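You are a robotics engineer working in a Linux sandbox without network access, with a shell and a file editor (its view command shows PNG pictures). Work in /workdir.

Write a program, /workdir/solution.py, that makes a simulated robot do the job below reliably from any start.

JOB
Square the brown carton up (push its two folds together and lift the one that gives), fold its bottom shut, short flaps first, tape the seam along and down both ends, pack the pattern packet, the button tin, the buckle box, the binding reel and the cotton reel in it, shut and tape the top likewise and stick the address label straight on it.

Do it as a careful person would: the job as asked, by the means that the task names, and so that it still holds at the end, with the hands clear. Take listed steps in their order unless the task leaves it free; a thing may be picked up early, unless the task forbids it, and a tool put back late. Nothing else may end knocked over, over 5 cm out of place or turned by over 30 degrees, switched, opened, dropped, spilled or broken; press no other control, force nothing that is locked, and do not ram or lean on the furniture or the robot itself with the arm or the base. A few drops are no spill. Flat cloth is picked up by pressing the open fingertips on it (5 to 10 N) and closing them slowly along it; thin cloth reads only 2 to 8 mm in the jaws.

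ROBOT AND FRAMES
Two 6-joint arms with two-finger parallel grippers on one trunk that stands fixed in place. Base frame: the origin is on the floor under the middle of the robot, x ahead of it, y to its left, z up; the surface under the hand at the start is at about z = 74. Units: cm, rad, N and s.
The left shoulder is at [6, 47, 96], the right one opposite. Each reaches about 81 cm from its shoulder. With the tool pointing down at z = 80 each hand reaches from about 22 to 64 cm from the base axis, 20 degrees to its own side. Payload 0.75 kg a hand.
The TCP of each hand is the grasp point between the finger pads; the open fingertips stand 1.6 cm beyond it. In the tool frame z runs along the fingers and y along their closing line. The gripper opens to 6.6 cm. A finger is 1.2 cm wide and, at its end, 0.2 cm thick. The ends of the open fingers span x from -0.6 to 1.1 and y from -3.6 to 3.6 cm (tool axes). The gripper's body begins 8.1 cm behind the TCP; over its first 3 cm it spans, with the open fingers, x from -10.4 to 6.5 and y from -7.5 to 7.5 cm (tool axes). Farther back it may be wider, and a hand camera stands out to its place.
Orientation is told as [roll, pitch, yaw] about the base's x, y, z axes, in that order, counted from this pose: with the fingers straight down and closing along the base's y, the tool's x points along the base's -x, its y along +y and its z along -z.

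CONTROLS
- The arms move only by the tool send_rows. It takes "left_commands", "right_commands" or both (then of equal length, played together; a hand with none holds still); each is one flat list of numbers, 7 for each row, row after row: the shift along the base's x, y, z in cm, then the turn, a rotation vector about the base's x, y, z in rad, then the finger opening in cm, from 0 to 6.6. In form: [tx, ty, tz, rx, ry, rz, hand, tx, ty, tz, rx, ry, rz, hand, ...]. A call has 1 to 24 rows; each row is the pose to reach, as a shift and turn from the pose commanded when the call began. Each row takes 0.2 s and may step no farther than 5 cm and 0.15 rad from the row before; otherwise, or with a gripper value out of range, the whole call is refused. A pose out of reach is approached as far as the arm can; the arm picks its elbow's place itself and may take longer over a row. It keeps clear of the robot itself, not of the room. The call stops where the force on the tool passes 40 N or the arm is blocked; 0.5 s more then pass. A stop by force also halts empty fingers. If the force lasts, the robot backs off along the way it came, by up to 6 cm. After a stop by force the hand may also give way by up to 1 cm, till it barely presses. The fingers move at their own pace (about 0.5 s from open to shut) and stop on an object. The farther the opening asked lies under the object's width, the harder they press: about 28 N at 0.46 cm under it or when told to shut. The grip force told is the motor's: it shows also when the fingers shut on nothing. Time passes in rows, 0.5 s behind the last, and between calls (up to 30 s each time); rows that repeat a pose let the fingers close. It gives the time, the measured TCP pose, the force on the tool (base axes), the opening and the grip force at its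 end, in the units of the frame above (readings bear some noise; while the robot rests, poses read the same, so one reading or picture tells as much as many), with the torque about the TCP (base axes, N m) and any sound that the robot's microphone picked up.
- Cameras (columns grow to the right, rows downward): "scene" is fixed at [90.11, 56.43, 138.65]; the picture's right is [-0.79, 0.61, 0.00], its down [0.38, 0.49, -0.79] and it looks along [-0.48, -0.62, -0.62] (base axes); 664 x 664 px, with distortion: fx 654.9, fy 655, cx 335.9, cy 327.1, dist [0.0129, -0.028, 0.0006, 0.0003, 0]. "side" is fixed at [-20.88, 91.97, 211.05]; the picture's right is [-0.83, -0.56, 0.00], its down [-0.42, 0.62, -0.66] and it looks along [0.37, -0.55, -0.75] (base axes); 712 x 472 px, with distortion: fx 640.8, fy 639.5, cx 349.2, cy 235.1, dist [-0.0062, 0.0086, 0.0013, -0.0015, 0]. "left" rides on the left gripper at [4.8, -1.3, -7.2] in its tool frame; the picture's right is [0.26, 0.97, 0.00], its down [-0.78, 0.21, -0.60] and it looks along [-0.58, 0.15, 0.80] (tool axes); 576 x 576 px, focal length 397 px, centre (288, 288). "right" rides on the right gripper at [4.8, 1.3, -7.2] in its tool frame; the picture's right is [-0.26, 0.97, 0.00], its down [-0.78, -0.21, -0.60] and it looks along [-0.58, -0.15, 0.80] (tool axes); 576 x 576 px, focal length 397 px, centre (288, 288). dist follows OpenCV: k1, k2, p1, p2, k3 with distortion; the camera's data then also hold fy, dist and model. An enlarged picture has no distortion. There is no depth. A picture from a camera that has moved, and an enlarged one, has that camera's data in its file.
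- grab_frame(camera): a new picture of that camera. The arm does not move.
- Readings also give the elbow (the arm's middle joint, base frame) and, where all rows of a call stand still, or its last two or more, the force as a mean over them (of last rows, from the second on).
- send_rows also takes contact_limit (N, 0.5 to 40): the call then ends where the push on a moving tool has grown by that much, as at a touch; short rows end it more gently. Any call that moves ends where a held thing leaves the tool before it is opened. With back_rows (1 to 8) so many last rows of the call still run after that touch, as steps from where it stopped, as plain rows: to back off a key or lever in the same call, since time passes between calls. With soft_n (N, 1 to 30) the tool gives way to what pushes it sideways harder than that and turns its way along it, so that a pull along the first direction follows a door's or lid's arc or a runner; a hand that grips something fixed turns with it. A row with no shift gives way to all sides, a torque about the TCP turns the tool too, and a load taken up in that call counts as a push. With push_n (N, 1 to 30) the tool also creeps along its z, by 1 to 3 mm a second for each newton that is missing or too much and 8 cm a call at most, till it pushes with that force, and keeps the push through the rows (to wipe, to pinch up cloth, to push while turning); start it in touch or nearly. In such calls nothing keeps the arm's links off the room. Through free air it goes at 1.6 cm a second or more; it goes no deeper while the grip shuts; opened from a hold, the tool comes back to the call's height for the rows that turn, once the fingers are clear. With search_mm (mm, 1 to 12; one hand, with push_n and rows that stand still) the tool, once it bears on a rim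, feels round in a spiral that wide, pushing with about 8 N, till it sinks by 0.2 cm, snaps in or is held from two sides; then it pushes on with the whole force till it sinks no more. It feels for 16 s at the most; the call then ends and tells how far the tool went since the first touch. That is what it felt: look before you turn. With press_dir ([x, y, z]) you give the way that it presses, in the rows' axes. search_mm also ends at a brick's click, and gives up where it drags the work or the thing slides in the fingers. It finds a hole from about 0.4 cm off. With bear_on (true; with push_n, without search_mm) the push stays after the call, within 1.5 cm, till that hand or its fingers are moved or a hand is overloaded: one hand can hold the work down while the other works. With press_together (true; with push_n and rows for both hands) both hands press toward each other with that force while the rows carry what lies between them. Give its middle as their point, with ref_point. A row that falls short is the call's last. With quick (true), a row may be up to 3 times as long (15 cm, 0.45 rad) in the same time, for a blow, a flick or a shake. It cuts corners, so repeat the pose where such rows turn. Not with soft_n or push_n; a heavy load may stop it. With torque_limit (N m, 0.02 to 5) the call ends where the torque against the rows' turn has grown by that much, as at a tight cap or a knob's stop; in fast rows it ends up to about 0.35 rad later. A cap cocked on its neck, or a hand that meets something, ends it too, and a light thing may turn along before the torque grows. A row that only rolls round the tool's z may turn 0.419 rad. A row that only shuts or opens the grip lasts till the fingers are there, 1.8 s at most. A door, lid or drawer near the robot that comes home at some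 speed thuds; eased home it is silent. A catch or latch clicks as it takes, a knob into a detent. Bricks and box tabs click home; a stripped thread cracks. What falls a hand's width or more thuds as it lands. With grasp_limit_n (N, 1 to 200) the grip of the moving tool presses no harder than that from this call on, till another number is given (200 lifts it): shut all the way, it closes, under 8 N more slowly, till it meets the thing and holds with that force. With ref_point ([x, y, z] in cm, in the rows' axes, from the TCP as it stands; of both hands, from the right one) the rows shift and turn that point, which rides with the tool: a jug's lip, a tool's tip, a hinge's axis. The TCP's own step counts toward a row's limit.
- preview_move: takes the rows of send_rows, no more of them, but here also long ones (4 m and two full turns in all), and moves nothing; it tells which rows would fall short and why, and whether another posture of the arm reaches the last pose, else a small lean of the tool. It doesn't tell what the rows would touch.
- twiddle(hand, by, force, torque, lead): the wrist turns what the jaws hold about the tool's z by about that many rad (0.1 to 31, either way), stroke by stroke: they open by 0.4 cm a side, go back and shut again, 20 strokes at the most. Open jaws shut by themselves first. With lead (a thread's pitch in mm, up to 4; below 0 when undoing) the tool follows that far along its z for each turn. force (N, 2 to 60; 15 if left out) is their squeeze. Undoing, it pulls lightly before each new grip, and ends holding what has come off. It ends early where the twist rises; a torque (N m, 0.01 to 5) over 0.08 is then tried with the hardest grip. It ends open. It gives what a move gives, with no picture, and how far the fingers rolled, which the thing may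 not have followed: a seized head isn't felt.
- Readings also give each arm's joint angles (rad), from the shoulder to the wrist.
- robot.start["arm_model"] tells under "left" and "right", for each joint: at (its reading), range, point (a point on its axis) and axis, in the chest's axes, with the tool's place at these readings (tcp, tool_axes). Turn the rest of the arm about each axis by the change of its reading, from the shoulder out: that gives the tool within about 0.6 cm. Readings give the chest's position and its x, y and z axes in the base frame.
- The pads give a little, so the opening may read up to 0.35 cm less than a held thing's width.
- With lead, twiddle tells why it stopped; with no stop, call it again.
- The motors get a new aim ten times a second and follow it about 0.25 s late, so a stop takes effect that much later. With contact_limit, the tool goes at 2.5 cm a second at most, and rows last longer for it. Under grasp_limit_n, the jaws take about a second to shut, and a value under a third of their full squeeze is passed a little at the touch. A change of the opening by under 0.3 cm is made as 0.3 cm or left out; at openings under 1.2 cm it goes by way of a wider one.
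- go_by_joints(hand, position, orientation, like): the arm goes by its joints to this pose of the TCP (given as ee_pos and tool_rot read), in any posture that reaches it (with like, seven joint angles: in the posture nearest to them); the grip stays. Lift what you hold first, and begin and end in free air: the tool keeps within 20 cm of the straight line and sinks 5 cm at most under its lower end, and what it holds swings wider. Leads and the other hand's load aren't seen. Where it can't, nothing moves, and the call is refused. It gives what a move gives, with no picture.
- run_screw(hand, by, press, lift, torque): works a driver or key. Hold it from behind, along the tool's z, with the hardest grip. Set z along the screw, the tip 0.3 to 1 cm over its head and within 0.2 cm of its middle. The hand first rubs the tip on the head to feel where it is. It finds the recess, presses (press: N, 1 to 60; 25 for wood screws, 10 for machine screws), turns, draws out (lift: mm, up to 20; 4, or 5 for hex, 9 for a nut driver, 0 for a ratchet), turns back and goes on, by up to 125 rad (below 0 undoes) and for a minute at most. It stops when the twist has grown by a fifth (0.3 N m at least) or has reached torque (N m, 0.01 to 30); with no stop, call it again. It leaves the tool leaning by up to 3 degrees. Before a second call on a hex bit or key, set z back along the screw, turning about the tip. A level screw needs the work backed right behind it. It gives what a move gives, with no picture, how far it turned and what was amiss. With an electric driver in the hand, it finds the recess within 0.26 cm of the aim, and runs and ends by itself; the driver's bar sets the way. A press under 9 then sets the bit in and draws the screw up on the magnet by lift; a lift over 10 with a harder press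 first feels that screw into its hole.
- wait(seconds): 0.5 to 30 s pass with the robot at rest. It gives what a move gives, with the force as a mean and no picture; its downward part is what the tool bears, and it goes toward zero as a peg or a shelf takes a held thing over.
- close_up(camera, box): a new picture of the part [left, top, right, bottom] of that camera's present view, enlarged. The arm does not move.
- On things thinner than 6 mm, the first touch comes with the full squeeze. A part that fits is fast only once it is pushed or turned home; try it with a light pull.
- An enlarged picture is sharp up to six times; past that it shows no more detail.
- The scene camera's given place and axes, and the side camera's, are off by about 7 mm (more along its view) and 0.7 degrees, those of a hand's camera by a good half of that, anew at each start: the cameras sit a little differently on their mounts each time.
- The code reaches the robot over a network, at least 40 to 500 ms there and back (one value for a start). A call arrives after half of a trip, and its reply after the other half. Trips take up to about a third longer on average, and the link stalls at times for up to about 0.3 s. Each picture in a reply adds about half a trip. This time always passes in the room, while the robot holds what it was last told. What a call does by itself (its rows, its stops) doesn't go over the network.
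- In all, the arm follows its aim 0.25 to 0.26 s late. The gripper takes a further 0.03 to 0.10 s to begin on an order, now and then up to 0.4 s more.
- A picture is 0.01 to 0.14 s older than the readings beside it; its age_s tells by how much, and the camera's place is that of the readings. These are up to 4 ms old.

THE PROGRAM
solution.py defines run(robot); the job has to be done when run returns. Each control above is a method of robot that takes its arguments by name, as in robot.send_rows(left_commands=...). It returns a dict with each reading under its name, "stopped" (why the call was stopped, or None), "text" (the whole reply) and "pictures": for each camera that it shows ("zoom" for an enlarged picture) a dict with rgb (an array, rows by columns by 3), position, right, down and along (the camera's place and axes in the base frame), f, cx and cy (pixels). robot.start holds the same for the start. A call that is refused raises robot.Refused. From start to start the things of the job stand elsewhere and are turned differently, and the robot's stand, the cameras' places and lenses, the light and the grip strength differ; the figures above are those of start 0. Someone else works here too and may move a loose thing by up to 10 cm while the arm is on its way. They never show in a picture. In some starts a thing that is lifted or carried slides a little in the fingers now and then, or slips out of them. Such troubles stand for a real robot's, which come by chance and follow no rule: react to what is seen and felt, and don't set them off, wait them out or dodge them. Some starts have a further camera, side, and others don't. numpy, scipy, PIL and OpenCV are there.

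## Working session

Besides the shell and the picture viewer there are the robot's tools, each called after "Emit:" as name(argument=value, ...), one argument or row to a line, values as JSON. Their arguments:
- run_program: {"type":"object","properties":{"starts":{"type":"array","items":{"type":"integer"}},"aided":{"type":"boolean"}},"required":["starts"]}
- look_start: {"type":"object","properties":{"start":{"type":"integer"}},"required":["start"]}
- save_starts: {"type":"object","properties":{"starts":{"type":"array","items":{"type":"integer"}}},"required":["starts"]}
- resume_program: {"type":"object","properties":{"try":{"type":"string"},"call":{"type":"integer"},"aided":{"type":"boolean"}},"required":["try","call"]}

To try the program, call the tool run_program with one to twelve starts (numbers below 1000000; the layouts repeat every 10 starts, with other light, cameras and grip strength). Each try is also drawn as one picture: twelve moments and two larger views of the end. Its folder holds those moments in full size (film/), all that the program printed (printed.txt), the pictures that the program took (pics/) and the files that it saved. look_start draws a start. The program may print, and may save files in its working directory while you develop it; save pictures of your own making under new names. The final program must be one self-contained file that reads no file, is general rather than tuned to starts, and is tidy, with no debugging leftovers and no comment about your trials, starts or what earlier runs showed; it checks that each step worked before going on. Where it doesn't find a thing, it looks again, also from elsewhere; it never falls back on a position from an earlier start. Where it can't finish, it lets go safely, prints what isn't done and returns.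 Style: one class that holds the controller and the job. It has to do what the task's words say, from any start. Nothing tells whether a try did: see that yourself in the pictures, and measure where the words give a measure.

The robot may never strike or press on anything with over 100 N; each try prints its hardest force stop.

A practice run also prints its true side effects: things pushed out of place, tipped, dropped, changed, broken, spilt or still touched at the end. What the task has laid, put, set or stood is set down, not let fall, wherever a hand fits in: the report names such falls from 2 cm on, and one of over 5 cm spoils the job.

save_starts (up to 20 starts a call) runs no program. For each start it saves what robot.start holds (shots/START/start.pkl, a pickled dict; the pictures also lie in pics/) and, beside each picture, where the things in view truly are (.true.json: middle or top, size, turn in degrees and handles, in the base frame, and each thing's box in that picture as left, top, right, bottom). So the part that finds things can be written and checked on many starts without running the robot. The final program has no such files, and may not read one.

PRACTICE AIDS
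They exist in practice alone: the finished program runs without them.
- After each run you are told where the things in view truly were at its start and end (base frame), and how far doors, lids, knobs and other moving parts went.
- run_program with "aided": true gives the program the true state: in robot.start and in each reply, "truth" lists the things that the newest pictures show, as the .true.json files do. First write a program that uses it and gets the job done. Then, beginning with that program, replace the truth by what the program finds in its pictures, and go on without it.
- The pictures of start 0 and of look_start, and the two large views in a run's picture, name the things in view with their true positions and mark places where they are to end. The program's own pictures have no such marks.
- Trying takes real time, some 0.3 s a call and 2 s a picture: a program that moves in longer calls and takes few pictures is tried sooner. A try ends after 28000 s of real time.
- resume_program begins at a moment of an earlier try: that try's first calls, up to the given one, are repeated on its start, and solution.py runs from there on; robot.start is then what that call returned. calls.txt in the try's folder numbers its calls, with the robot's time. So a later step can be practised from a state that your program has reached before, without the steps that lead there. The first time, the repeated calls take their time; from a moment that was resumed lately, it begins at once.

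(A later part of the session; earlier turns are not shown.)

```bash
cd /workdir && ls && wc -l src/*.py && cat src/00_head.py
```

```text
base.py
dry.py
drymore.py
ed.py
exp.py
fake.py
fit2.py
fit3.pkl
fit3.py
fit4.py
fit_0044.jpg
fit_0047.jpg
fit_0062.jpg
fit_0071.jpg
fit_0076.jpg
fit_0088.jpg
fit_0093.jpg
fit_0103.jpg
fit_0108.jpg
fit_0115.jpg
fit_0126.jpg
fitk.py
geo.py
keys
kin.py
last.sh
lastn.sh
lastz.sh
lg.sh
lib.py
log.txt
mk.sh
mkkeys.py
mont.py
old
pics
reach.py
rec.pkl
runs
shots
solution.py
src
start0
t1.py
t10.py
t11.py
t12.py
t13.py
t14.py
t15.py
t16.py
t17.py
t18.py
t18b.py
t19.py
t2.py
t20.py
t21.py
t22.py
t23.py
t24.py
t25.py
t26.py
t27.py
t28.py
t29.py
t3.py
t30.py
t31.py
t32.py
t33.py
t34.py
t35.py
t36.py
t37.py
t38.py
t39.py
t4.py
t5.py
t6.py
t7.py
t8.py
t9.py
tcam.py
v
views.pkl
vis.py
vp.py
which
  172 src/00_head.py
  302 src/05_sight.py
    5 src/09_class.py
  180 src/10_motion.py
  158 src/20_look.py
  144 src/30_square.py
  148 src/40_turn.py
  141 src/50_tape.py
   41 src/60_flip.py
   91 src/70_pack.py
   51 src/80_label.py
    7 src/85_job.py
  105 src/90_dev.py
 1545 total
"""Square a flat carton, tape its bottom, pack it, tape its top and label it, with two arms."""
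import re
from collections import namedtuple
from types import SimpleNamespace

import cv2
import numpy as np
from scipy.optimize import least_squares
from scipy.spatial.transform import Rotation

HANDS = ("left", "right")
UP = np.array([0.0, 0.0, 1.0])
TABLE, CLUTTER = 74.0, 8.5

# Arm: shoulder places, link lengths (cm), joint ranges (rad) and joint stiffness (N m / rad).
SHOULDER = {"left": np.array([6.0, 47.0, 96.0]), "right": np.array([6.0, -47.0, 96.0])}
MIRROR = {"left": -1.0, "right": 1.0}
UPPER_ARM, FOREARM, HAND, ELBOW_OFFSET = 30.594, 30.0, 19.97, np.arctan2(6, 30)
JOINT_RANGE = np.array([[-3.054, 3.054], [-1.815, 1.2217], [0.035, 3.1067],
                        [-3.054, 3.054], [-1.8326, 2.199], [-3.054, 3.054]])
STIFFNESS = np.array([76.0, 150.0, 230.0, 65.0, 100.0, 15.0])
# Droop of each joint (mrad) for a cm of lever of elbow, wrist, hand and hand camera, and its friction (mrad, share of droop).
WEIGHT = np.array([[0, 0, 0, 0], [0.172, 0.349, 0.37, -0.09], [0, 0.283, 0, 0],
                   [0, 0, 0.97, -0.04], [0, 0, 0.72, -0.19], [0, 0, 0, 0.48]])
FRICTION = np.array([[4.8, 2.1, 2.0, 3.2, 2.6, 6.3], [0, 0.53, 0.88, 0.07, 0.11, 0]])
TIP, MIDDLE, EDGE, OPEN, SPREAD = 1.6, 0.39, 0.49, 6.6, 5.0
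# A finger's faces near its end: where they lie in the tool's x and, from the opening, in its y, and how they slope.
FINGER_X, FINGER_Y = [(-0.1, -0.4), (0.88, 0.19)], [(0, 0.12), (0.15, 0.47)]
# How far the six joints (degrees), a hand camera's place (cm) and its axes (degrees) may be from what is read.
ARM_SPREAD = [1.3, 0.7, 0.7, 3, 1.5, 3, 0.35, 0.35, 0.35, 0.4, 0.4, 0.4]

# Points that outline a hand, in tool axes from the TCP.
OUTLINE = np.array([(x, side * y, z) for side in (-1, 1) for x, y, z in [
    (0, 3.6, 1.6), (0, 0.5, 1.6), (1.8, 4.5, -3), (-1.8, 4.5, -3), (2.8, 7.5, -8.1), (-2.8, 7.5, -8.1), (2.8, 7.5, -12),
    (-2.8, 7.5, -12), (6.5, 2.3, -6.5), (6.5, 2.3, -9), (-7, 2.2, -9), (-10.4, 2.2, -10), (-10.4, 2.2, -14),
    (3.5, 3.5, -16), (-3.5, 3.5, -16), (3.5, 3.5, -23), (-3.5, 3.5, -23)]])

# Carton, between its creases.
LONG, WIDE, HIGH, FLAP, CARD, SLOT = 22.0, 15.0, 10.1, 7.5, 0.35, 0.7
# How far the long flaps stay bent outward while the carton is packed.
SPLAY = 18

# Tape gun, in its own axes: x from handle to roller, z along the roller.
ROLLER, ROLLER_RADIUS, HANDLE = np.array([14.25, -5.0, 0.0]), 1.15, np.array([-5.2, -1.7, 0.0])
ROLL, ROLL_RADIUS = np.array([3.7, 0.6, 0.0]), 5.35
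GUN_OUTLINE = np.array([(x, y, z) for z in (-2.9, 2.9) for x, y in [(15.4, -6.2), (15.4, -2.5), (8, 5), (3.7, 6.3), (-2, 3), (-15.3, -1.7)]])

# The goods: their size, the colour and width of what is looked for, where they are gripped (from their middle), their place
# in the carton (along it and above its floor) and the lean of the hand that puts them there.
Good = namedtuple("Good", "size colour mark grip place level lean")
GOODS = {"pattern packet": Good((13.0, 5.6, 2.0), "pale", None, -1.2, 2.2, 0.0, 6),
         "button tin": Good((5.4, 5.4, 2.4), "yellow", 4.3, 0.0, -1.3, 2.0, 10),
         "buckle box": Good((5.6, 4.0, 2.2), "blue", None, 0.0, 4.9, 2.0, -5),
         "binding reel": Good((5.2, 5.2, 2.2), "green", 4.1, 0.0, -0.7, 4.4, 10),
         "cotton reel": Good((3.6, 3.6, 5.0), "white", 3.6, 0.0, -7.2, 0.0, 30)}
BOARD = TABLE + 0.9
LABEL, FEEDER = (11.4, 7.6, 0.02), TABLE + 8.4


def vec(*values):
    return np.array(values, float)


def unit(v):
    return np.asarray(v, float) / np.linalg.norm(v)


def sind(a):
    return np.sin(np.radians(a))


def cosd(a):
    return np.cos(np.radians(a))


def heading(a):
    """The level unit vector at an azimuth in degrees."""
    return vec(cosd(a), sind(a), 0)


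def azimuth(v):
    return np.degrees(np.arctan2(v[1], v[0]))


def rotation(rotvec):
    return Rotation.from_rotvec(rotvec).as_matrix()


def turn(axis, degrees):
    return rotation(unit(axis) * np.radians(degrees))


def rotvec(R):
    return Rotation.from_matrix(R).as_rotvec()


def tool_axes(z, y):
    """Tool axes with the fingers along z and their closing line as near to y as it gets."""
    z = unit(z)
    y = unit(y - z * (y @ z))
    return np.column_stack([np.cross(y, z), y, z])


def about_y(a):
    c, s = np.cos(a), np.sin(a)
    return np.array([[c, 0, s], [0, 1, 0], [-s, 0, c]])


def about_z(a):
    c, s = np.cos(a), np.sin(a)
    return np.array([[c, -s, 0], [s, c, 0], [0, 0, 1]])


def forward(hand, q):
    """The TCP's place and axes at the six joint angles q."""
    m = MIRROR[hand]
    waist = about_z(m * q[0])
    fore = waist @ about_y(q[1] + q[2])
    R = fore @ about_z(m * q[3]) @ about_y(q[4]) @ about_z(m * q[5])
    upper = waist @ about_y(q[1] + ELBOW_OFFSET)
    return SHOULDER[hand] + upper[:, 2] * UPPER_ARM + fore[:, 2] * FOREARM + R[:, 2] * HAND, R


def stretch(hand, p, R):
    """How far the wrist is from the shoulder with the tool at this pose."""
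    return np.linalg.norm(p - R[:, 2] * HAND - SHOULDER[hand])


def postures(hand, p, R):
    """The two sets of joint angles that reach a pose, or come nearest to it."""
    m = MIRROR[hand]
    w = p - R[:, 2] * HAND - SHOULDER[hand]
    waist = np.arctan2(w[1], w[0])
    bend = np.arccos(np.clip((w @ w - UPPER_ARM ** 2 - FOREARM ** 2) / (2 * UPPER_ARM * FOREARM), -1, 0.995))
    lift = np.arctan2(np.hypot(w[0], w[1]), w[2]) - np.arctan2(FOREARM * np.sin(bend), UPPER_ARM + FOREARM * np.cos(bend))
    M = (about_z(waist) @ about_y(lift + bend)).T @ R
    roll, pitch, spin = np.arctan2(M[1, 2], M[0, 2]), np.arccos(np.clip(M[2, 2], -1, 1)), np.arctan2(M[2, 1], -M[2, 0])
    arm = [m * waist, lift - ELBOW_OFFSET, bend + ELBOW_OFFSET]
    return (vec(*arm, m * roll, pitch, m * spin),
            vec(*arm, m * (roll - np.copysign(np.pi, roll)), -pitch, m * (spin - np.copysign(np.pi, spin))))


def room(q):
    """The least distance of a joint from the end of its range."""
    return min((q - JOINT_RANGE[:, 0]).min(), (JOINT_RANGE[:, 1] - q).min())


def nearest_posture(hand, p, R, near):
    return min(postures(hand, p, R), key=lambda q: np.abs(q - near).sum())


def yielding(hand, q):
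    """The joints' droop under the arm's own weight, and their give for a force and a torque (N, N cm) at the TCP, in rad."""
    def marks(q):
        p, R = forward(hand, q)
        spin = R @ axes.T
        return vec(*p, spin[2, 1], spin[0, 2], spin[1, 0],
                   UPPER_ARM * np.cos(q[1] + ELBOW_OFFSET), p[2] - R[2, 2] * HAND, R[2, 2] * 10, R[2, 0] * 10)

    axes = forward(hand, q)[1]
    slopes = (np.array([marks(q + 1e-5 * e) for e in np.eye(6)]) - marks(q)) / 1e-5
    return -(slopes[:, 6:] * WEIGHT).sum(axis=1) / 1000, slopes[:, :6] / STIFFNESS[:, None] / 100


def wrench(force, lever=np.zeros(3)):
    """A force that acts at `lever` from the TCP, with its torque."""
    return vec(*force, *np.cross(lever, force))


def at_tip(point, R, edge=0.0, side=0.0):
    """The TCP pose that puts the fingertips' middle at a point, or a spot beside it along the tool's x and y."""
    return point - R @ vec(MIDDLE + edge, side, TIP), R
```

```bash
cd /workdir && cat src/10_motion.py
```

```text
class Packer:
    """The controller and the job."""

    def __init__(self, robot):
        self.robot = robot
        self.reply = robot.start
        self.sent, self.aim, self.planned, self.push, self.load = {}, {}, {}, {}, {}
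        self.slip, self.offset = ({h: np.zeros(6) for h in HANDS} for _ in range(2))
        for h in HANDS:
            self.adopt(h, anew=True)
        self.gap, self.lost = {h: OPEN for h in HANDS}, set()
        self.blocks = {"stand": (vec(0, 0, 0), heading(0), 18, 70, 84), "far side": (vec(82, 0, 0), heading(0), 18, 35, 101)}
        self.white, self.mount, self.lens = {}, {}, {}
        for camera, picture in robot.start["pictures"].items():
            view = self.seen(camera, picture)
            self.mount[camera] = np.zeros(6)
            self.lens[camera] = SimpleNamespace(origin=view.origin, axes=view.axes, f=view.f, centre=view.centre, size=view.light.shape[::-1])
        self.fixed = [camera for camera in self.lens if camera not in HANDS]
        self.free = self.rim = self.along = self.shear = self.flaps = self.grasp = self.gun = None

    # ---------------------------------------------------------------- moving the arms

    def joints(self, hand):
        """The true joint angles: those that are read, and their offsets."""
        return np.delete(vec(*self.reply[hand + "_joint angles"]), 2) + self.offset[hand]

    def pose(self, hand):
        return forward(hand, self.joints(hand))

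    def tips(self, hand, edge=0.0, side=0.0):
        p, R = self.pose(hand)
        return p + R @ vec(MIDDLE + edge, side, TIP)

    def adopt(self, hand, anew=False):
        """Take the measured pose as the aim, so that the next move starts free of strain."""
        q = self.planned[hand] = self.joints(hand)
        self.aim[hand], self.push[hand] = forward(hand, q), np.zeros(6)
        if anew:
            self.sent[hand] = forward(hand, q - self.offset[hand] - 0.87 * yielding(hand, q)[0])

    def order(self, hand, q, force):
        """The pose to ask for so that the soft joints come to rest at q and exert the force."""
        droop, give = yielding(hand, q)
        lead = give @ force - droop
        self.slip[hand] = np.clip(self.slip[hand] + (q - self.planned[hand]) / 0.002, -1, 1)
        self.planned[hand] = q
        lead += 0.9 * self.slip[hand] * (FRICTION[0] / 1000 + FRICTION[1] * np.abs(lead))
        return forward(hand, np.clip(q + lead - self.offset[hand], JOINT_RANGE[:, 0] + 0.01, JOINT_RANGE[:, 1] - 0.01))

    @staticmethod
    def between(starts, ends, step, angle):
        """Poses on straight lines from each hand's start to its end, as many as the longest way needs."""
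        swings = {h: rotvec(ends[h][1] @ starts[h][1].T) for h in ends}
        count = int(np.ceil(max(1, *(max(np.linalg.norm(ends[h][0] - starts[h][0]) / step, np.linalg.norm(swings[h]) / angle)
                                     for h in ends))))
        return [(f, {h: (starts[h][0] + (ends[h][0] - starts[h][0]) * f, rotation(swings[h] * f) @ starts[h][1]) for h in ends})
                for f in np.arange(1, count + 1) / count]

    def send(self, rows, **options):
        """Play rows of (place, axes, opening) for each hand; False if the robot stopped on the way."""
        for first in range(0, len(rows), 24):
            part = rows[first:first + 24]
            commands = {h + "_commands": [float(x) for p, R, gap in (row[h] for row in part)
                                          for x in (*(p - self.sent[h][0]), *rotvec(R @ self.sent[h][1].T), gap)] for h in part[0]}
            self.reply = self.robot.send_rows(**commands, **options)
            short = [int(re.search(r"\d+", why).group()) for name, why in self.reply.items() if "out of reach" in name]
            for h, (p, R, gap) in part[min(short, default=0) - 1].items():
                self.sent[h], self.gap[h] = (p, R), gap
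                if short or self.reply["stopped"]:
                    self.adopt(h, anew=bool(self.reply["stopped"]))
                    self.lost.add(h)
            if short or self.reply["stopped"]:
                return False
        return True

    def drive(self, plans, step=4.0, **options):
        """Pass through waypoints of (joint angles, opening, force) in straight lines."""
        rows, last = [], dict(self.sent)
        for points in zip(*plans.values()):
            points = dict(zip(plans, points))
            goals = {h: forward(h, points[h][0]) for h in plans}
            begin = dict(self.planned)
            for f, poses in self.between(self.aim, goals, step, 0.135):
                orders = {h: self.order(h, nearest_posture(h, *poses[h], begin[h] + (q - begin[h]) * f),
                                        self.push[h] + (force - self.push[h]) * f) for h, (q, gap, force) in points.items()}
                rows += [{h: (*row[h], points[h][1]) for h in plans} for _, row in self.between(last, orders, 4.95, 0.148)]
                last = orders
            for h in plans:
                self.aim[h], self.push[h] = goals[h], points[h][2]
        return self.send(rows, **options)

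    def waypoint(self, hand, near, p=None, R=None, gap=None, force=None):
        p = self.aim[hand][0] if p is None else p
        R = self.aim[hand][1] if R is None else R
        return (nearest_posture(hand, p, R, near), self.gap[hand] if gap is None else gap,
                np.zeros(6) if force is None else np.pad(force, (0, 6 - len(force))))

    def follow(self, step=4.0, options=None, **paths):
        """Move one or both hands in straight lines through lists of (place, axes[, opening[, force]])."""
        plans = {}
        for h, path in paths.items():
            plans[h], near = [], self.planned[h]
            for goal in path:
                plans[h].append(self.waypoint(h, near, *goal))
                near = plans[h][-1][0]
        return self.drive(plans, step, **(options or {}))

    def move(self, step=4.0, options=None, **goals):
        return self.follow(step, options, **{h: [goal] for h, goal in goals.items()})

    def shifted(self, hand, by, gap=None):
        return self.aim[hand][0] + by, self.aim[hand][1], gap

    def headroom(self, hand, p, R, margin=2.0, floor=TABLE + CLUTTER):
        """How far a hand at this pose has to rise to be clear of the table and of what stands on it."""
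        points = p + np.vstack([OUTLINE, *self.load.get(hand, ())]) @ R.T
        need = floor + margin - points[:, 2].min()
        for centre, way, half_length, half_width, top in self.blocks.values():
            d = points - centre
            over = (np.abs(d @ way) < half_length + margin) & (np.abs(d @ np.cross(UP, way)) < half_width + margin)
            if over.any():
                need = max(need, top + margin - points[over, 2].min())
        return max(need, 0.0)

    def swing(self, **goals):
        """Go to poses along straight lines of the joints, rising over what is in the way."""
        for h, goal in goals.items():
            if self.planned[h][4] < 0:
                self.rewind(h, *goal[:2])
            elif h in self.lost:
                self.rewind(h, *self.pose(h))
        plans, parts = {}, np.linspace(0, 1, 41)
        for h, (p, R, *rest) in goals.items():
            q0, q1 = self.planned[h], postures(h, p, R)[0]
            line = [q0 + (q1 - q0) * f for f in parts]
            poses = [forward(h, q) for q in line]
            need = np.array([self.headroom(h, *pose) for pose in poses])
            rise = np.maximum((need - 25 * np.abs(parts[:, None] - parts)).max(axis=1), 0)
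            path = [q0] + [nearest_posture(h, pose[0] + UP * dz, pose[1], q) for q, pose, dz in zip(line, poses, rise)] + [q1]
            poses = [forward(h, q) for q in path]
            rows = [max(np.linalg.norm(b[0] - a[0]) / 4.2, np.linalg.norm(rotvec(b[1] @ a[1].T)) / 0.128, 1e-6)
                    for a, b in zip(poses, poses[1:])]
            plans[h] = (np.array(path), np.cumsum([0] + rows), rest[0] if rest and rest[0] is not None else self.gap[h])
        count = int(np.ceil(max(rows[-1] for _, rows, _ in plans.values())))
        return self.drive({h: [(vec(*(np.interp(f * rows[-1], rows, joint) for joint in path.T)), gap, np.zeros(6))
                               for f in np.arange(1, count + 1) / count] for h, (path, rows, gap) in plans.items()}, 4.9)

    def rewind(self, hand, p, R, posture=0):
        """Go through free air to a pose, with the wrist bent down (posture 0) or up (1)."""
        q = postures(hand, p, R)[posture]
        q = q - self.offset[hand] - yielding(hand, q)[0]
        p, R = forward(hand, q)
        angles = Rotation.from_matrix(R @ np.diag([-1.0, 1.0, -1.0])).as_euler("xyz")
        self.reply = self.robot.go_by_joints(hand=hand, position=p.tolist(), orientation=angles.tolist(), like=np.insert(q, 2, 0).tolist())
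        self.adopt(hand)
        self.sent[hand] = (p, R)
        self.lost.discard(hand)

    def settle(self, *hands, within=0.25):
        """Correct what the free hands are still off their aims."""
        off = {h: self.aim[h][0] - self.pose(h)[0] for h in hands}
        late = [h for h in hands if np.linalg.norm(off[h]) > within]
        for h in late:
            self.sent[h] = (self.sent[h][0] - off[h] * np.interp(np.linalg.norm(off[h]), [0.4, 1.2], [0.7, 1]), self.sent[h][1])
        if late:
            self.drive({h: [(self.planned[h], self.gap[h], self.push[h])] for h in late})

    def grip(self, hand, gap, **options):
        return self.drive({hand: [(self.planned[hand], gap, self.push[hand])]}, **options)

    def land(self, **goals):
        """Lower the fingertips to rest lightly on the table at these poses."""
        self.move(0.8, **{h: (p - UP * 0.45, R) for h, (p, R) in goals.items()})
        for h in goals:
            self.adopt(h)

    def bear(self, hand, force):
        """Press down on what lies under the fingertips, and go on doing so until the hand is moved."""
        self.send([{hand: (*self.sent[hand], self.gap[hand])}] * 6, push_n=force, press_dir=[0, 0, -1], bear_on=True)
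```

```bash
cd /workdir && cat src/50_tape.py src/60_flip.py
```

```text
    # ---------------------------------------------------------------- taping

    @staticmethod
    def gun_grasp(tilt):
        return tool_axes(vec(sind(tilt), 0, -cosd(tilt)), vec(0, -1, 0))

    def holding(self, point, G, at=np.zeros(3), force=np.zeros(3), bear=1.0):
        """The right hand's pose that brings a spot of the gun to a point, with the gun's axes G, and its push there."""
        tilt, forth, up = self.grasp
        handle = HANDLE + vec(forth, 0, up)
        return (point + G @ (handle - at), G @ self.gun_grasp(tilt), None,
                wrench(force, G @ (at - handle)) + wrench(UP * 4 * bear, G @ (vec(3, 0, 0) - handle)))

    def held_gun(self, pose, grasp):
        """The gun's middle and axes with the right hand at a pose."""
        G = pose[1] @ self.gun_grasp(grasp[0]).T
        return pose[0] - G @ (HANDLE + vec(grasp[1], 0, grasp[2])), G

    def roller(self, pose):
        centre, G = self.held_gun(pose, self.grasp)
        return centre + G @ ROLLER

    def over_gun(self, x, y, yaw, rise, bear=1.0):
        """The pose for the gun at its resting place or above it; its nose rises with it, so that the wrist stays bent up."""
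        G = turn(UP, yaw)
        pitched = G @ turn(vec(0, -1, 0), np.interp(rise, [2, 12, 24], [0, 20, -8]))
        return self.holding(vec(x, y, TABLE + 3.8 + rise) + G @ HANDLE, pitched, HANDLE, bear=bear)

    def sight_gun(self):
        """Look how the gun sits in the right hand."""
        def shape(*grasp):
            return gun_solids(*self.held_gun(self.pose("right"), grasp))

        views = [self.view(camera, self.pose("right")[0], 20) for camera in ("right", *self.fixed)]
        grasp, against, length = match(views, gun_masks, shape, [self.grasp], [5, 0.7, 0.5], (1.5, 5))
        if against > 0.3 or length < 10:
            raise Trouble("the tape gun is not in the hand as it should be")
        self.grasp = grasp
        self.load["right"] = [(GUN_OUTLINE - HANDLE - vec(grasp[1], 0, grasp[2])) @ self.gun_grasp(grasp[0])]

    def take_gun(self):
        def approach(*place):
            if self.planned["right"][4] > 0:
                self.swing(right=(*self.over_gun(*place, 24)[:2], OPEN))
                self.rewind("right", *self.over_gun(*place, 12)[:2], 1)
            self.move(right=self.over_gun(*place, 10, 0))

        for _ in range(3):
            self.grasp = vec(45, 0, 0)
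            self.gun = self.close_in(TAPE_GUN, "right", self.gun, approach, self.fixed)[:3]
            self.move(2, right=self.over_gun(*self.gun, 2.5, 0))
            self.settle("right")
            self.move(1.5, right=self.over_gun(*self.gun, 0, 0))
            self.grip("right", 0, grasp_limit_n=200)
            self.note(f"gun gap {self.reply['right_finger_gap']}")
            if 1.7 < self.reply["right_finger_gap"] < 2.8:
                break
            self.grip("right", OPEN)
            self.move(2, right=self.over_gun(*self.gun, 10, 0))
        else:
            raise Trouble("the tape gun's handle is not caught")
        self.follow(1.5, right=[self.over_gun(*self.gun, rise) for rise in (2, 12)])
        self.rewind("right", *self.over_gun(*self.gun, 24)[:2])
        self.grasp[0] += 5
        self.sight_gun()

    def return_gun(self):
        self.swing(right=self.over_gun(*self.gun, 24)[:2])
        self.sight_gun()
        self.rewind("right", *self.over_gun(*self.gun, 12)[:2], 1)
        self.follow(2, right=[self.over_gun(*self.gun, rise) for rise in (12, 2)])
        self.settle("right")
        self.follow(0.7, right=[self.over_gun(*self.gun, 0), self.over_gun(*self.gun, -0.3, 0)])
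        self.note("gun down", vec(*self.gun[:2], 78), 18)
        self.grip("right", OPEN)
        del self.load["right"]
        self.follow(2, right=[self.over_gun(*self.gun, rise, 0) for rise in (2, 12)])
        self.rewind("right", *self.over_gun(*self.gun, 24)[:2])

    def roll_tape(self):
        """Roll the tape up the right end, along the seam and down the left end, while the left hand holds the flaps down."""
        top, way = self.rim + UP * 0.25, self.along
        across, half, miss = np.cross(way, UP), LONG / 2 + CARD, np.zeros(3)

        def on(a, z, facing, lean, force=0.0, clear=0.0):
            """The roller at the carton's outline, `a` along and `z` above the top's middle; the handle leans ahead by `lean`."""
            normal = UP * cosd(facing) + way * sind(facing)
            nose = -UP * cosd(lean) - way * sind(lean)
            G = np.column_stack([nose, np.cross(nose, across), -across])
            return self.holding(top + way * a + UP * z + normal * (ROLLER_RADIUS + clear) + miss, G, ROLLER, -normal * force)

        def roll(normal, *stops):
            self.follow(1.0, right=[on(*stop) for stop in stops])
            off = self.roller(self.pose("right")) - self.roller(self.aim["right"])
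            miss[:] += normal * np.clip(off @ normal, -1.2, 1.2)
            self.rolled(top, way, miss)
            if np.linalg.norm(off) > 3.5 or np.abs(miss).max() > 3:
                raise Trouble("the tape gun does not follow the carton")

        self.swing(right=on(-half, 2, -90, -10, 0, 3)[:3])
        self.sight_gun()
        self.move(right=on(-half, 2, -90, -10, 0, 2))
        self.settle("right")
        self.bear("left", 20)
        roll(-way, (-half, -5.5, -90, -10, 0, 2), (-half, -5.5, -90, -10, 5))
        roll(-way, (-half, -4, -90, -10, 5))
        roll(0 * UP, (-half, -1, -90, -10, 5), (-half, 1, -90, -10, 2), (-half, 2.5, -90, -8, 0), (1.2 - half, 0, 0, 0, 0, 1.3))
        self.sight_gun()
        roll(UP, (1.2 - half, 0, 0, 0, 0), (1.2 - half, 0, 0, 0, 8))
        roll(UP, (-7, 0, 0, 8, 9))
        roll(UP, (-3, 0, 0, 10, 9))
        self.move(left=self.shifted("left", UP * 6))
        self.settle("left")
        spot, R = top + across * 6 + way * 4, self.leaning(-across, 32)
        self.follow(left=[(*at_tip(spot + UP * 5, R), OPEN), at_tip(spot + UP * 0.8, R)])
        self.bear("left", 20)
        roll(UP, (3, 0, 0, 30, 9))
        roll(UP, (half - 2.5, 0, 0, 50, 9))
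        for beyond in (2.2, 3.4, 4.6):
            roll(0 * UP, (half + beyond, 0, 0, 55, 8))
            if self.roller(self.pose("right"))[2] < top[2] + miss[2] - 0.3:
                break
        miss += way * (beyond - 2.2 - miss @ way / 2)
        roll(way, (half, -2, 90, 55, 0, 1), (half, -2, 90, 55, 5))
        roll(way, (half, -3, 90, 55, 5))
        roll(way, (half, -5.5, 90, 55, 5))
        roll(0 * UP, (half, -5.5, 90, 50, 0, 3), (half, -4, 90, 40, 0, 7))
        roll(0 * UP, (half, 5, 90, 30, 0, 8))
        roll(0 * UP, (half - 6, 9, 90, 25, 0, 2))

    def tape(self):
        self.take_gun()
        self.sight([90] * 4)
        self.roll_tape()
        self.move(left=self.shifted("left", UP * 8))
        self.settle("left")
        self.park("left")
        self.return_gun()
        self.park("right")
        self.sight([90] * 4, HANDS)

    # ---------------------------------------------------------------- turning the carton over

    def turn_over(self, place=(38, -2), yaw=90):
        """Clamp two opposite corner edges in the open jaws and roll the carton half a turn about that diagonal."""
        centre, along, side = self.rim, self.along, np.cross(self.along, UP)
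        corner = along * (LONG / 2 + CARD) + side * (WIDE / 2 + CARD)
        start, end = vec(*centre[:2], TABLE + 10.3), vec(*place[:2], TABLE + 7.6)
        high = vec(40, -4, TABLE + 20)
        swivel = (117 - azimuth(corner), yaw + azimuth(along) - 2 * azimuth(corner))

        def hug(middle, twist, roll, force=0.0, clear=0.0):
            B, hands = turn(UP, twist) @ turn(corner, roll), []
            for sign, tilt, aside in ((1, 25, -12), (-1, 40, 8)):
                out = turn(UP, aside) @ unit(along + side) * sign
                R = B @ tool_axes(-out * cosd(tilt * cosd(roll)) - UP * sind(tilt * cosd(roll)), np.cross(out, UP) * -sign)
                spot = corner * sign - turn(UP, 2 * aside) @ unit(along + side) * sign * OPEN / 2 + out * clear
                hands.append((*at_tip(middle + B @ spot, R), OPEN, B @ unit(corner) * -sign * force))
            return hands

        left, right = hug(start + UP * 12, 0, 0, 0, 8)
        self.swing(right=right[:3])
        self.rewind("left", *left[:2], 1)
        self.both([hug(start, 0, 0, 0, 6)])
        self.settle(*HANDS)
        self.note("before", centre)
        self.both([hug(start, 0, 0, 0, 0), hug(start, 0, 0, 6), hug(start, 0, 0, 12)], 1.0)
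        self.note("hug", centre)
        self.both([hug(start + (high - start) * f + UP * 2 * (f < 0.3), swivel[0] * f, 0, 12) for f in (0, 0.5, 1)], 2.0)
        self.note("up", high)
        for rolls in np.arange(7.5, 181, 7.5).reshape(4, -1):
            self.both([hug(high, swivel[0], roll, 12) for roll in rolls])
            self.note("roll", high)
        self.both([hug(high + (end + UP * 2 - high) * f, np.interp(f, [0, 1], swivel), 180, 12) for f in (0.3, 0.6, 1)], 2.5)
        self.note("low", end)
        self.both([hug(end - UP * 0.5, swivel[1], 180, 12), hug(end - UP * 0.5, swivel[1], 180, 0), hug(end, swivel[1], 180, 0, 5)], 0.8)
        self.both([hug(end + UP * 12, swivel[1], 180, 0, 5)])
        self.note("down", end)
        self.place(vec(*place, TABLE + HIGH + 0.2), yaw, 90, [0] * 4)
        self.park(*HANDS)
        self.sight(hands=HANDS, slack=3)
```

```bash
cd /workdir && cat src/05_sight.py
```

```text
# -------------------------------------------------------------------- shapes, and fitting them to pictures

CUBE = np.array([(x, y, z) for x in (-0.5, 0.5) for y in (-0.5, 0.5) for z in (-0.5, 0.5)])
# The places of the table, for maps of it from above.
STEP = 0.5
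GRID = np.stack(np.meshgrid(np.arange(10, 85, STEP), np.arange(-80, 80, STEP), indexing="ij"), axis=-1)


def block(centre, axes, size):
    return centre + CUBE * size @ np.transpose(axes)


def disc(centre, axes, diameter, height):
    ring = [(cosd(a) * diameter / 2, sind(a) * diameter / 2, z * height) for a in range(0, 360, 15) for z in (-0.5, 0.5)]
    return centre + np.array(ring) @ np.transpose(axes)


def carton_plates(centre, along, top, shear=90.0, upper=(0, 0, 0, 0), lower=(0, 0, 0, 0)):
    """The walls and flaps of the carton. Flaps are told by how far they are folded in: front, left, back, right."""
    across = np.cross(top, along)
    slant = across * sind(shear) - along * cosd(shear)
    plates = []
    for i, (way, length, out) in enumerate([(along, LONG, -slant * WIDE), (slant, WIDE, along * LONG),
                                            (-along, LONG, slant * WIDE), (-slant, WIDE, -along * LONG)]):
        normal, middle = np.cross(way, top), centre + out / 2
        plates.append(block(middle + normal * CARD / 2, np.transpose([way, top, normal]), (length, HIGH, CARD)))
        for end, angle in ((top, upper[i]), (-top, lower[i])):
            flap, face = end * cosd(angle) - normal * sind(angle), normal * cosd(angle) + end * sind(angle)
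            hinge = middle + end * (HIGH / 2 - CARD * (i % 2))
            plates.append(block(hinge + flap * FLAP / 2 + face * CARD / 2, np.transpose([way, flap, face]), (length - SLOT, FLAP, CARD)))
    return plates


def project(view, points):
    local = (np.asarray(points) - view.origin) @ view.axes
    return local[..., :2] / np.maximum(local[..., 2:], 1.0) * view.f + view.centre


def onto(view, pixels, height):
    """Where the rays through pixels meet a level plane."""
    rays = np.insert((np.asarray(pixels, float) - view.centre) / view.f, 2, 1, axis=-1) @ view.axes.T
    return view.origin + rays * (height - view.origin[2]) / rays[..., 2:]


def moved(view, change):
    """The view from a camera that is shifted by change[:3] and turned by change[3:] degrees."""
    return SimpleNamespace(**{**vars(view), "origin": view.origin + change[:3], "axes": rotation(np.radians(change[3:])) @ view.axes})


def outside(view, solids, pixels):
    """How far pixels lie outside the outline of convex solids, in cm at the solids."""
    distance = np.full(len(pixels), np.inf)
    for solid in solids:
        flat = project(view, solid)
        hull = flat[cv2.convexHull(flat.astype(np.float32), returnPoints=False)[:, 0]]
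        sides = np.roll(hull, -1, axis=0) - hull
        normals = sides[:, ::-1] * (1, -1) / (np.hypot(*sides.T)[:, None] + 1e-9)
        distance = np.minimum(distance, (normals @ pixels.T - (normals * hull).sum(axis=1)[:, None]).max(axis=0))
    return distance * np.linalg.norm(np.mean([s[0] for s in solids], axis=0) - view.origin) / view.f


def grown(mask, pixels):
    """A mask widened, or below zero narrowed, by so many pixels."""
    size = 2 * abs(int(pixels)) + 1
    return (cv2.dilate if pixels > 0 else cv2.erode)(mask.astype(np.uint8), np.ones((size, size), np.uint8)) > 0


def cleaned(mask, pixels=1):
    return grown(grown(mask, -pixels), pixels)


def covered(view, solids):
    """The pixels that solids cover."""
    mask = np.zeros(view.light.shape, np.uint8)
    for solid in solids:
        if ((solid - view.origin) @ view.axes[:, 2]).min() > 1:
            cv2.fillConvexPoly(mask, cv2.convexHull(np.clip(project(view, solid), -1e4, 1e4).round().astype(np.int32)), 1)
    return mask > 0


def evidence(view, thing, backdrop, solids, margin, count=250):
    """Sample pixels of a thing, of the backdrop and of the border between them, within a margin of solids."""
    def away(mask):
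        return np.minimum(cv2.distanceTransform((~mask).astype(np.uint8), cv2.DIST_L2, 3), 1e4)

    def sample(mask):
        pixels = np.argwhere(mask & (beyond < margin * view.f / np.linalg.norm(solids[0][0] - view.origin)))[:, ::-1] + 0.5
        return pixels[np.random.default_rng(0).permutation(len(pixels))[:count]]

    model = covered(view, solids)
    inward, outward, beyond = away(thing), away(backdrop), away(model) - away(~model)
    facing = np.sum(np.multiply(np.gradient(inward - outward), np.gradient(beyond)), axis=0) > 0
    return sample(facing & (inward + outward < 4.5) & (np.abs(inward - outward) < 1.1)), sample(thing), sample(backdrop)


def misfit(view, solids, samples):
    border, thing, backdrop = np.split(outside(view, solids, np.vstack(samples)), np.cumsum([len(s) for s in samples[:2]]))
    return np.concatenate([border, np.maximum(thing, 0), np.minimum(backdrop, 0)])


def fit(misses, guess, spread, scales=(1.5, 0.5, 0.15), start=None):
    """The values near a guess that make the misses least, with ever less regard for large misses."""
    guess, spread = vec(*guess), vec(*spread)

    def residuals(x, scale):
        miss = misses(guess + x * spread) / scale
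        return np.concatenate([miss / np.sqrt(1 + miss ** 2) / 2, x])

    def slopes(x, scale):
        return (np.array([residuals(x + 1e-4 * e, scale) for e in np.eye(len(x))]) - residuals(x, scale)).T / 1e-4

    x = np.zeros(len(guess)) if start is None else (start - guess) / spread
    for scale in scales:
        x = least_squares(residuals, x, slopes, args=(scale,), method="lm", ftol=1e-3, xtol=1e-3, max_nfev=25).x
    return guess + x * spread


def match(views, masks, shape, guesses, spread, margins):
    """Fit a shape to the outlines in views, from each guess and looking ever farther round it, until it fits.

    Gives its values, the share of pixels that speak against them and the length of outline that bears them out."""
    def gather(x, margin, count=250):
        return [evidence(view, *mask, shape(*x), margin, count) for view, mask in zip(views, shown)]

    def misses(x):
        solids = shape(*x)
        return np.concatenate([misfit(view, solids, sample) for view, sample in zip(views, samples)])

    shown, fits, fine = [masks(view) for view in views], [], min(margins) / 2
    for margin in margins:
        for guess in guesses:
            samples = gather(guess, margin)
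            x = fit(misses, guess, spread, (margin / 2, margin / 5))
            samples = gather(x, fine)
            x = fit(misses, guess, spread, (fine / 3, 0.12), x)
            samples, solids = gather(x, fine), shape(*x)
            length = sum((np.abs(outside(view, solids, border)) < 0.3).sum() * np.linalg.norm(solids[0][0] - view.origin) / view.f / 2
                         for view, (border, _, _) in zip(views, gather(x, 0.5, 3000)))
            fits.append((x, np.mean(np.abs(np.append(misses(x), 1)) > 0.4), length))
        best = max(fits, key=lambda result: result[2] * (1 - result[1]) ** 3)
        if best[1] < 0.04:
            break
    return best


def overhead(view, image, height):
    """A map of a picture's values on a level plane; NaN where the picture doesn't reach."""
    points = np.insert(GRID, 2, height, axis=2)
    pixels = project(view, points).astype(np.float32) - 0.5
    pixels[(points - view.origin) @ view.axes[:, 2] < 1] = -9
    return cv2.remap(image.astype(np.float32), pixels[..., 0], pixels[..., 1], cv2.INTER_LINEAR, borderValue=np.nan)


def search(views, sought, around, reach):
    """The x, y and yaw at which a shape best covers a thing and is surrounded by backdrop, and how well it does so."""
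    _, masks, shape, height, yaws = sought
    maps = [np.nan_to_num(overhead(view, thing * 1.0 - backdrop, height)) for view in views for thing, backdrop in [masks(view)]]
    score, best = np.clip(np.sum(maps, axis=0), -1, 1), (-np.inf, None, 0)
    for yaw in yaws:
        stamp = np.zeros((141 * 5, 141 * 5), np.uint8)
        for solid in shape(0, 0, yaw):
            cv2.fillConvexPoly(stamp, cv2.convexHull((solid[:, 1::-1] / STEP * 5 + 352).round().astype(np.int32)), 1)
        inner, ring = (cv2.filter2D(score, -1, k[2::5, 2::5] / np.float32(k[2::5, 2::5].sum()), borderType=cv2.BORDER_CONSTANT)
                       for k in (grown(stamp, -3), grown(stamp, 14) & ~grown(stamp, 4)))
        merit = np.where(np.linalg.norm(GRID - around[:2], axis=2) < reach, inner + np.minimum(inner, -ring), -2)
        at = np.unravel_index(np.argmax(merit), score.shape)
        if merit[at] > best[0]:
            best = (merit[at], vec(*GRID[at], yaw), min(inner[at], -ring[at]))
    return best[1:]


def tones(rgb, white=None):
    """Brightness, redness and yellowness of each pixel, against the white of the table."""
    colour = cv2.GaussianBlur(rgb.astype(np.float32), (0, 0), 0.8) + 2
    light, tint = colour.mean(axis=2), np.log(colour[..., :2] / colour[..., 1:])
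    if white is None:
        plain = (np.abs(tint).sum(axis=2) < 0.4) & (colour.max(axis=2) < 245)
        white = np.median(tint[plain & (light >= np.percentile(light[plain], 75))], axis=0)
    return light / np.percentile(light, 97), tint[..., 0] - white[0], tint[..., 1] - white[1], white


def card_masks(view):
    """The pixels that show card, and those that show table, wall or floor."""
    light, red, yellow = view.light, view.red, view.yellow
    wooden = cv2.GaussianBlur(np.nan_to_num(1.22 * red - yellow), (0, 0), 3)
    card = (red > 0.12) & (yellow > 0.21) & (yellow < 0.6) & (light > 0.12) & (wooden < 0)
    bare = (red + yellow < 0.24) & (light > 0.45)
    floor = (red > 0.08) & (red < 0.3) & (light > 0.25) & (wooden > 0.012)
    return cleaned(card, 2), cleaned(bare) | cleaned(floor, 4)


def gun_masks(view):
    """The pixels of the tape gun's red handle and orange roll, and those that are surely something else."""
    warmth = view.red + view.yellow / 2
    return cleaned((warmth > 0.55) & (view.light > 0.1)), cleaned(warmth < 0.42)


def colour_masks(colour):
    """Masks for a printed thing of some colour; pale things stand out from the dark boards only."""
    def masks(view):
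        light, red, yellow = view.light, view.red, view.yellow
        white = (light > 0.62) & (np.abs(red) < 0.09) & (yellow < 0.2) | (light > 0.42) & (np.abs(red - 0.03) < 0.06) & (np.abs(yellow - 0.09) < 0.07)
        thing = {"yellow": (yellow > 0.45) & (red < 0.33) & (light > 0.25), "green": (red < -0.11) & (yellow > 0.03) & (light > 0.35),
                 "blue": (red < -0.14) & (yellow < -0.12) & (red + yellow < -0.32), "white": white, "pale": white | (red > 0.3)}[colour]
        letter = np.ceil(0.25 * view.f / (view.origin[2] - TABLE))
        thing = cleaned(grown(grown(cleaned(thing), letter), -letter), letter / 2)
        dark = (light < 0.4) | (light < 0.62) & (red + yellow < -0.04)
        return thing, ~thing & (cleaned(dark, 2) if colour in ("white", "pale") else np.isfinite(light))
    return masks


def good_shape(good):
    """What is looked for of one of the goods: a disc on its top, or the whole block."""
    def shape(x, y, yaw, support=BOARD):
        if good.mark:
            return [disc(vec(x, y, support + good.size[2]), np.eye(3), good.mark, 0.02)]
        return [block(vec(x, y, support + good.size[2] / 2), turn(UP, yaw), good.size)]
    return shape


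def label_shape(x, y, yaw, height=FEEDER):
    return [block(vec(x, y, height), turn(UP, yaw), LABEL)]


def gun_solids(centre, axes):
    return [disc(centre + axes @ ROLL, axes, 2 * ROLL_RADIUS, 5.0), block(centre + axes @ vec(-8.8, -1.6, 0), axes, (12.9, 2.3, 3.2))]


def resting_gun(x, y, yaw, height=TABLE + 3.8):
    return gun_solids(vec(x, y, height), turn(UP, yaw))


def lying(x, y, yaw, shear=2.0):
    """The carton on its front wall, whose middle is at x, y; `yaw` points along that wall to the left."""
    along = heading(yaw)
    centre = vec(x, y, TABLE + CARD) + (UP * sind(shear) - along * cosd(shear)) * WIDE / 2
    return carton_plates(centre, along, np.cross(along, UP), shear)


def standing(height):
    """The shape of the carton whose rim is at a height; flaps on the table stand straight or, under a low rim, are shut."""
    def shape(x, y, yaw, shear, *flaps):
        return carton_plates(vec(x, y, height - HIGH / 2), heading(yaw), UP, shear, flaps, [90 * (height < TABLE + HIGH + 2)] * 4)
    return shape


def fingers(gap, length=2.5):
    """The ends of the two fingers, in tool axes."""
    return [np.array([(x + back * slope, side * (gap / 2 + y + back * flare), TIP - back)
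                      for back in (0, length) for x, slope in FINGER_X for y, flare in FINGER_Y]) for side in (-1, 1)]


def carried(view, p, R):
    """A view given in tool axes, with the tool at a pose."""
    return SimpleNamespace(**{**vars(view), "origin": p + R @ view.origin, "axes": R @ view.axes})


def arm_errors(series, carton):
    """Joint offsets and camera mounts of both arms, and the flat carton's place, from each hand's views of it."""
    def placed(hand, view, errors):
        return carried(moved(view, errors[6:]), *forward(hand, view.joints + np.radians(errors[:6])))

    def misses(x):
        plates, parts = lying(*x[:3]), []
        for hand, errors in zip(HANDS, x[3:].reshape(2, -1)):
            parts += [misfit(placed(hand, view, errors), plates, view.samples) for view in series[hand]]
            parts.append(3 * misfit(moved(series[hand][0], errors[6:]), fingers(OPEN), tips[hand]))
        return np.concatenate(parts)

    tips = {}
    for hand, views in series.items():
        light = np.max([view.light for view in views], axis=0)
        border, _, backdrop = evidence(views[0], cleaned(light < 0.38), cleaned(light > 0.48), fingers(OPEN, 0.7), 0.9, 150)
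        tips[hand] = (border, border[:0], backdrop)
    x = vec(*carton, *np.zeros(24))
    for margin, scales in ((5, (3, 1.2, 0.5)), (1, (0.25, 0.1))):
        for hand, errors in zip(HANDS, x[3:].reshape(2, -1)):
            for view in series[hand]:
                view.samples = evidence(placed(hand, view, errors), *card_masks(view), lying(*x[:3]), margin, 150)
        x = fit(misses, vec(*carton, *np.zeros(24)), [3, 3, 3] + ARM_SPREAD * 2, scales, x)
    return x[:3], dict(zip(HANDS, x[3:].reshape(2, -1))), np.mean(np.abs(misses(x)) > 0.3)


def camera_error(views, solids):
    """How a fixed camera is shifted and turned, from its views of card in a known place, and the share of pixels against that."""
    def misses(change):
        return np.concatenate([misfit(moved(view, change), solids, sample) for view, sample in zip(views, samples)])

    change = np.zeros(6)
    for margin, scales in ((5, (2, 0.8)), (1, (0.3, 0.1))):
        samples = [evidence(moved(view, change), *card_masks(view), solids, margin) for view in views]
        change = fit(misses, np.zeros(6), [0.7, 0.7, 0.7, 0.6, 0.6, 0.6], scales, change)
    return change, np.mean(np.abs(np.append(misses(change), 1)) > 0.3) + (len(samples[0][0]) < 100)


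# What is looked for on the table: its name, masks and shape, the height of its upper face and the ways it may be turned.
Sought = namedtuple("Sought", "name masks shape height yaws")
FLAT_CARTON = Sought("flat carton", card_masks, lying, TABLE + 0.7, range(50, 131, 4))
TAPE_GUN = Sought("tape gun", gun_masks, resting_gun, TABLE + 5.5, range(-40, 61, 5))
ADDRESS_LABEL = Sought("address label", colour_masks("white"), label_shape, FEEDER, range(-40, 41, 10))
```

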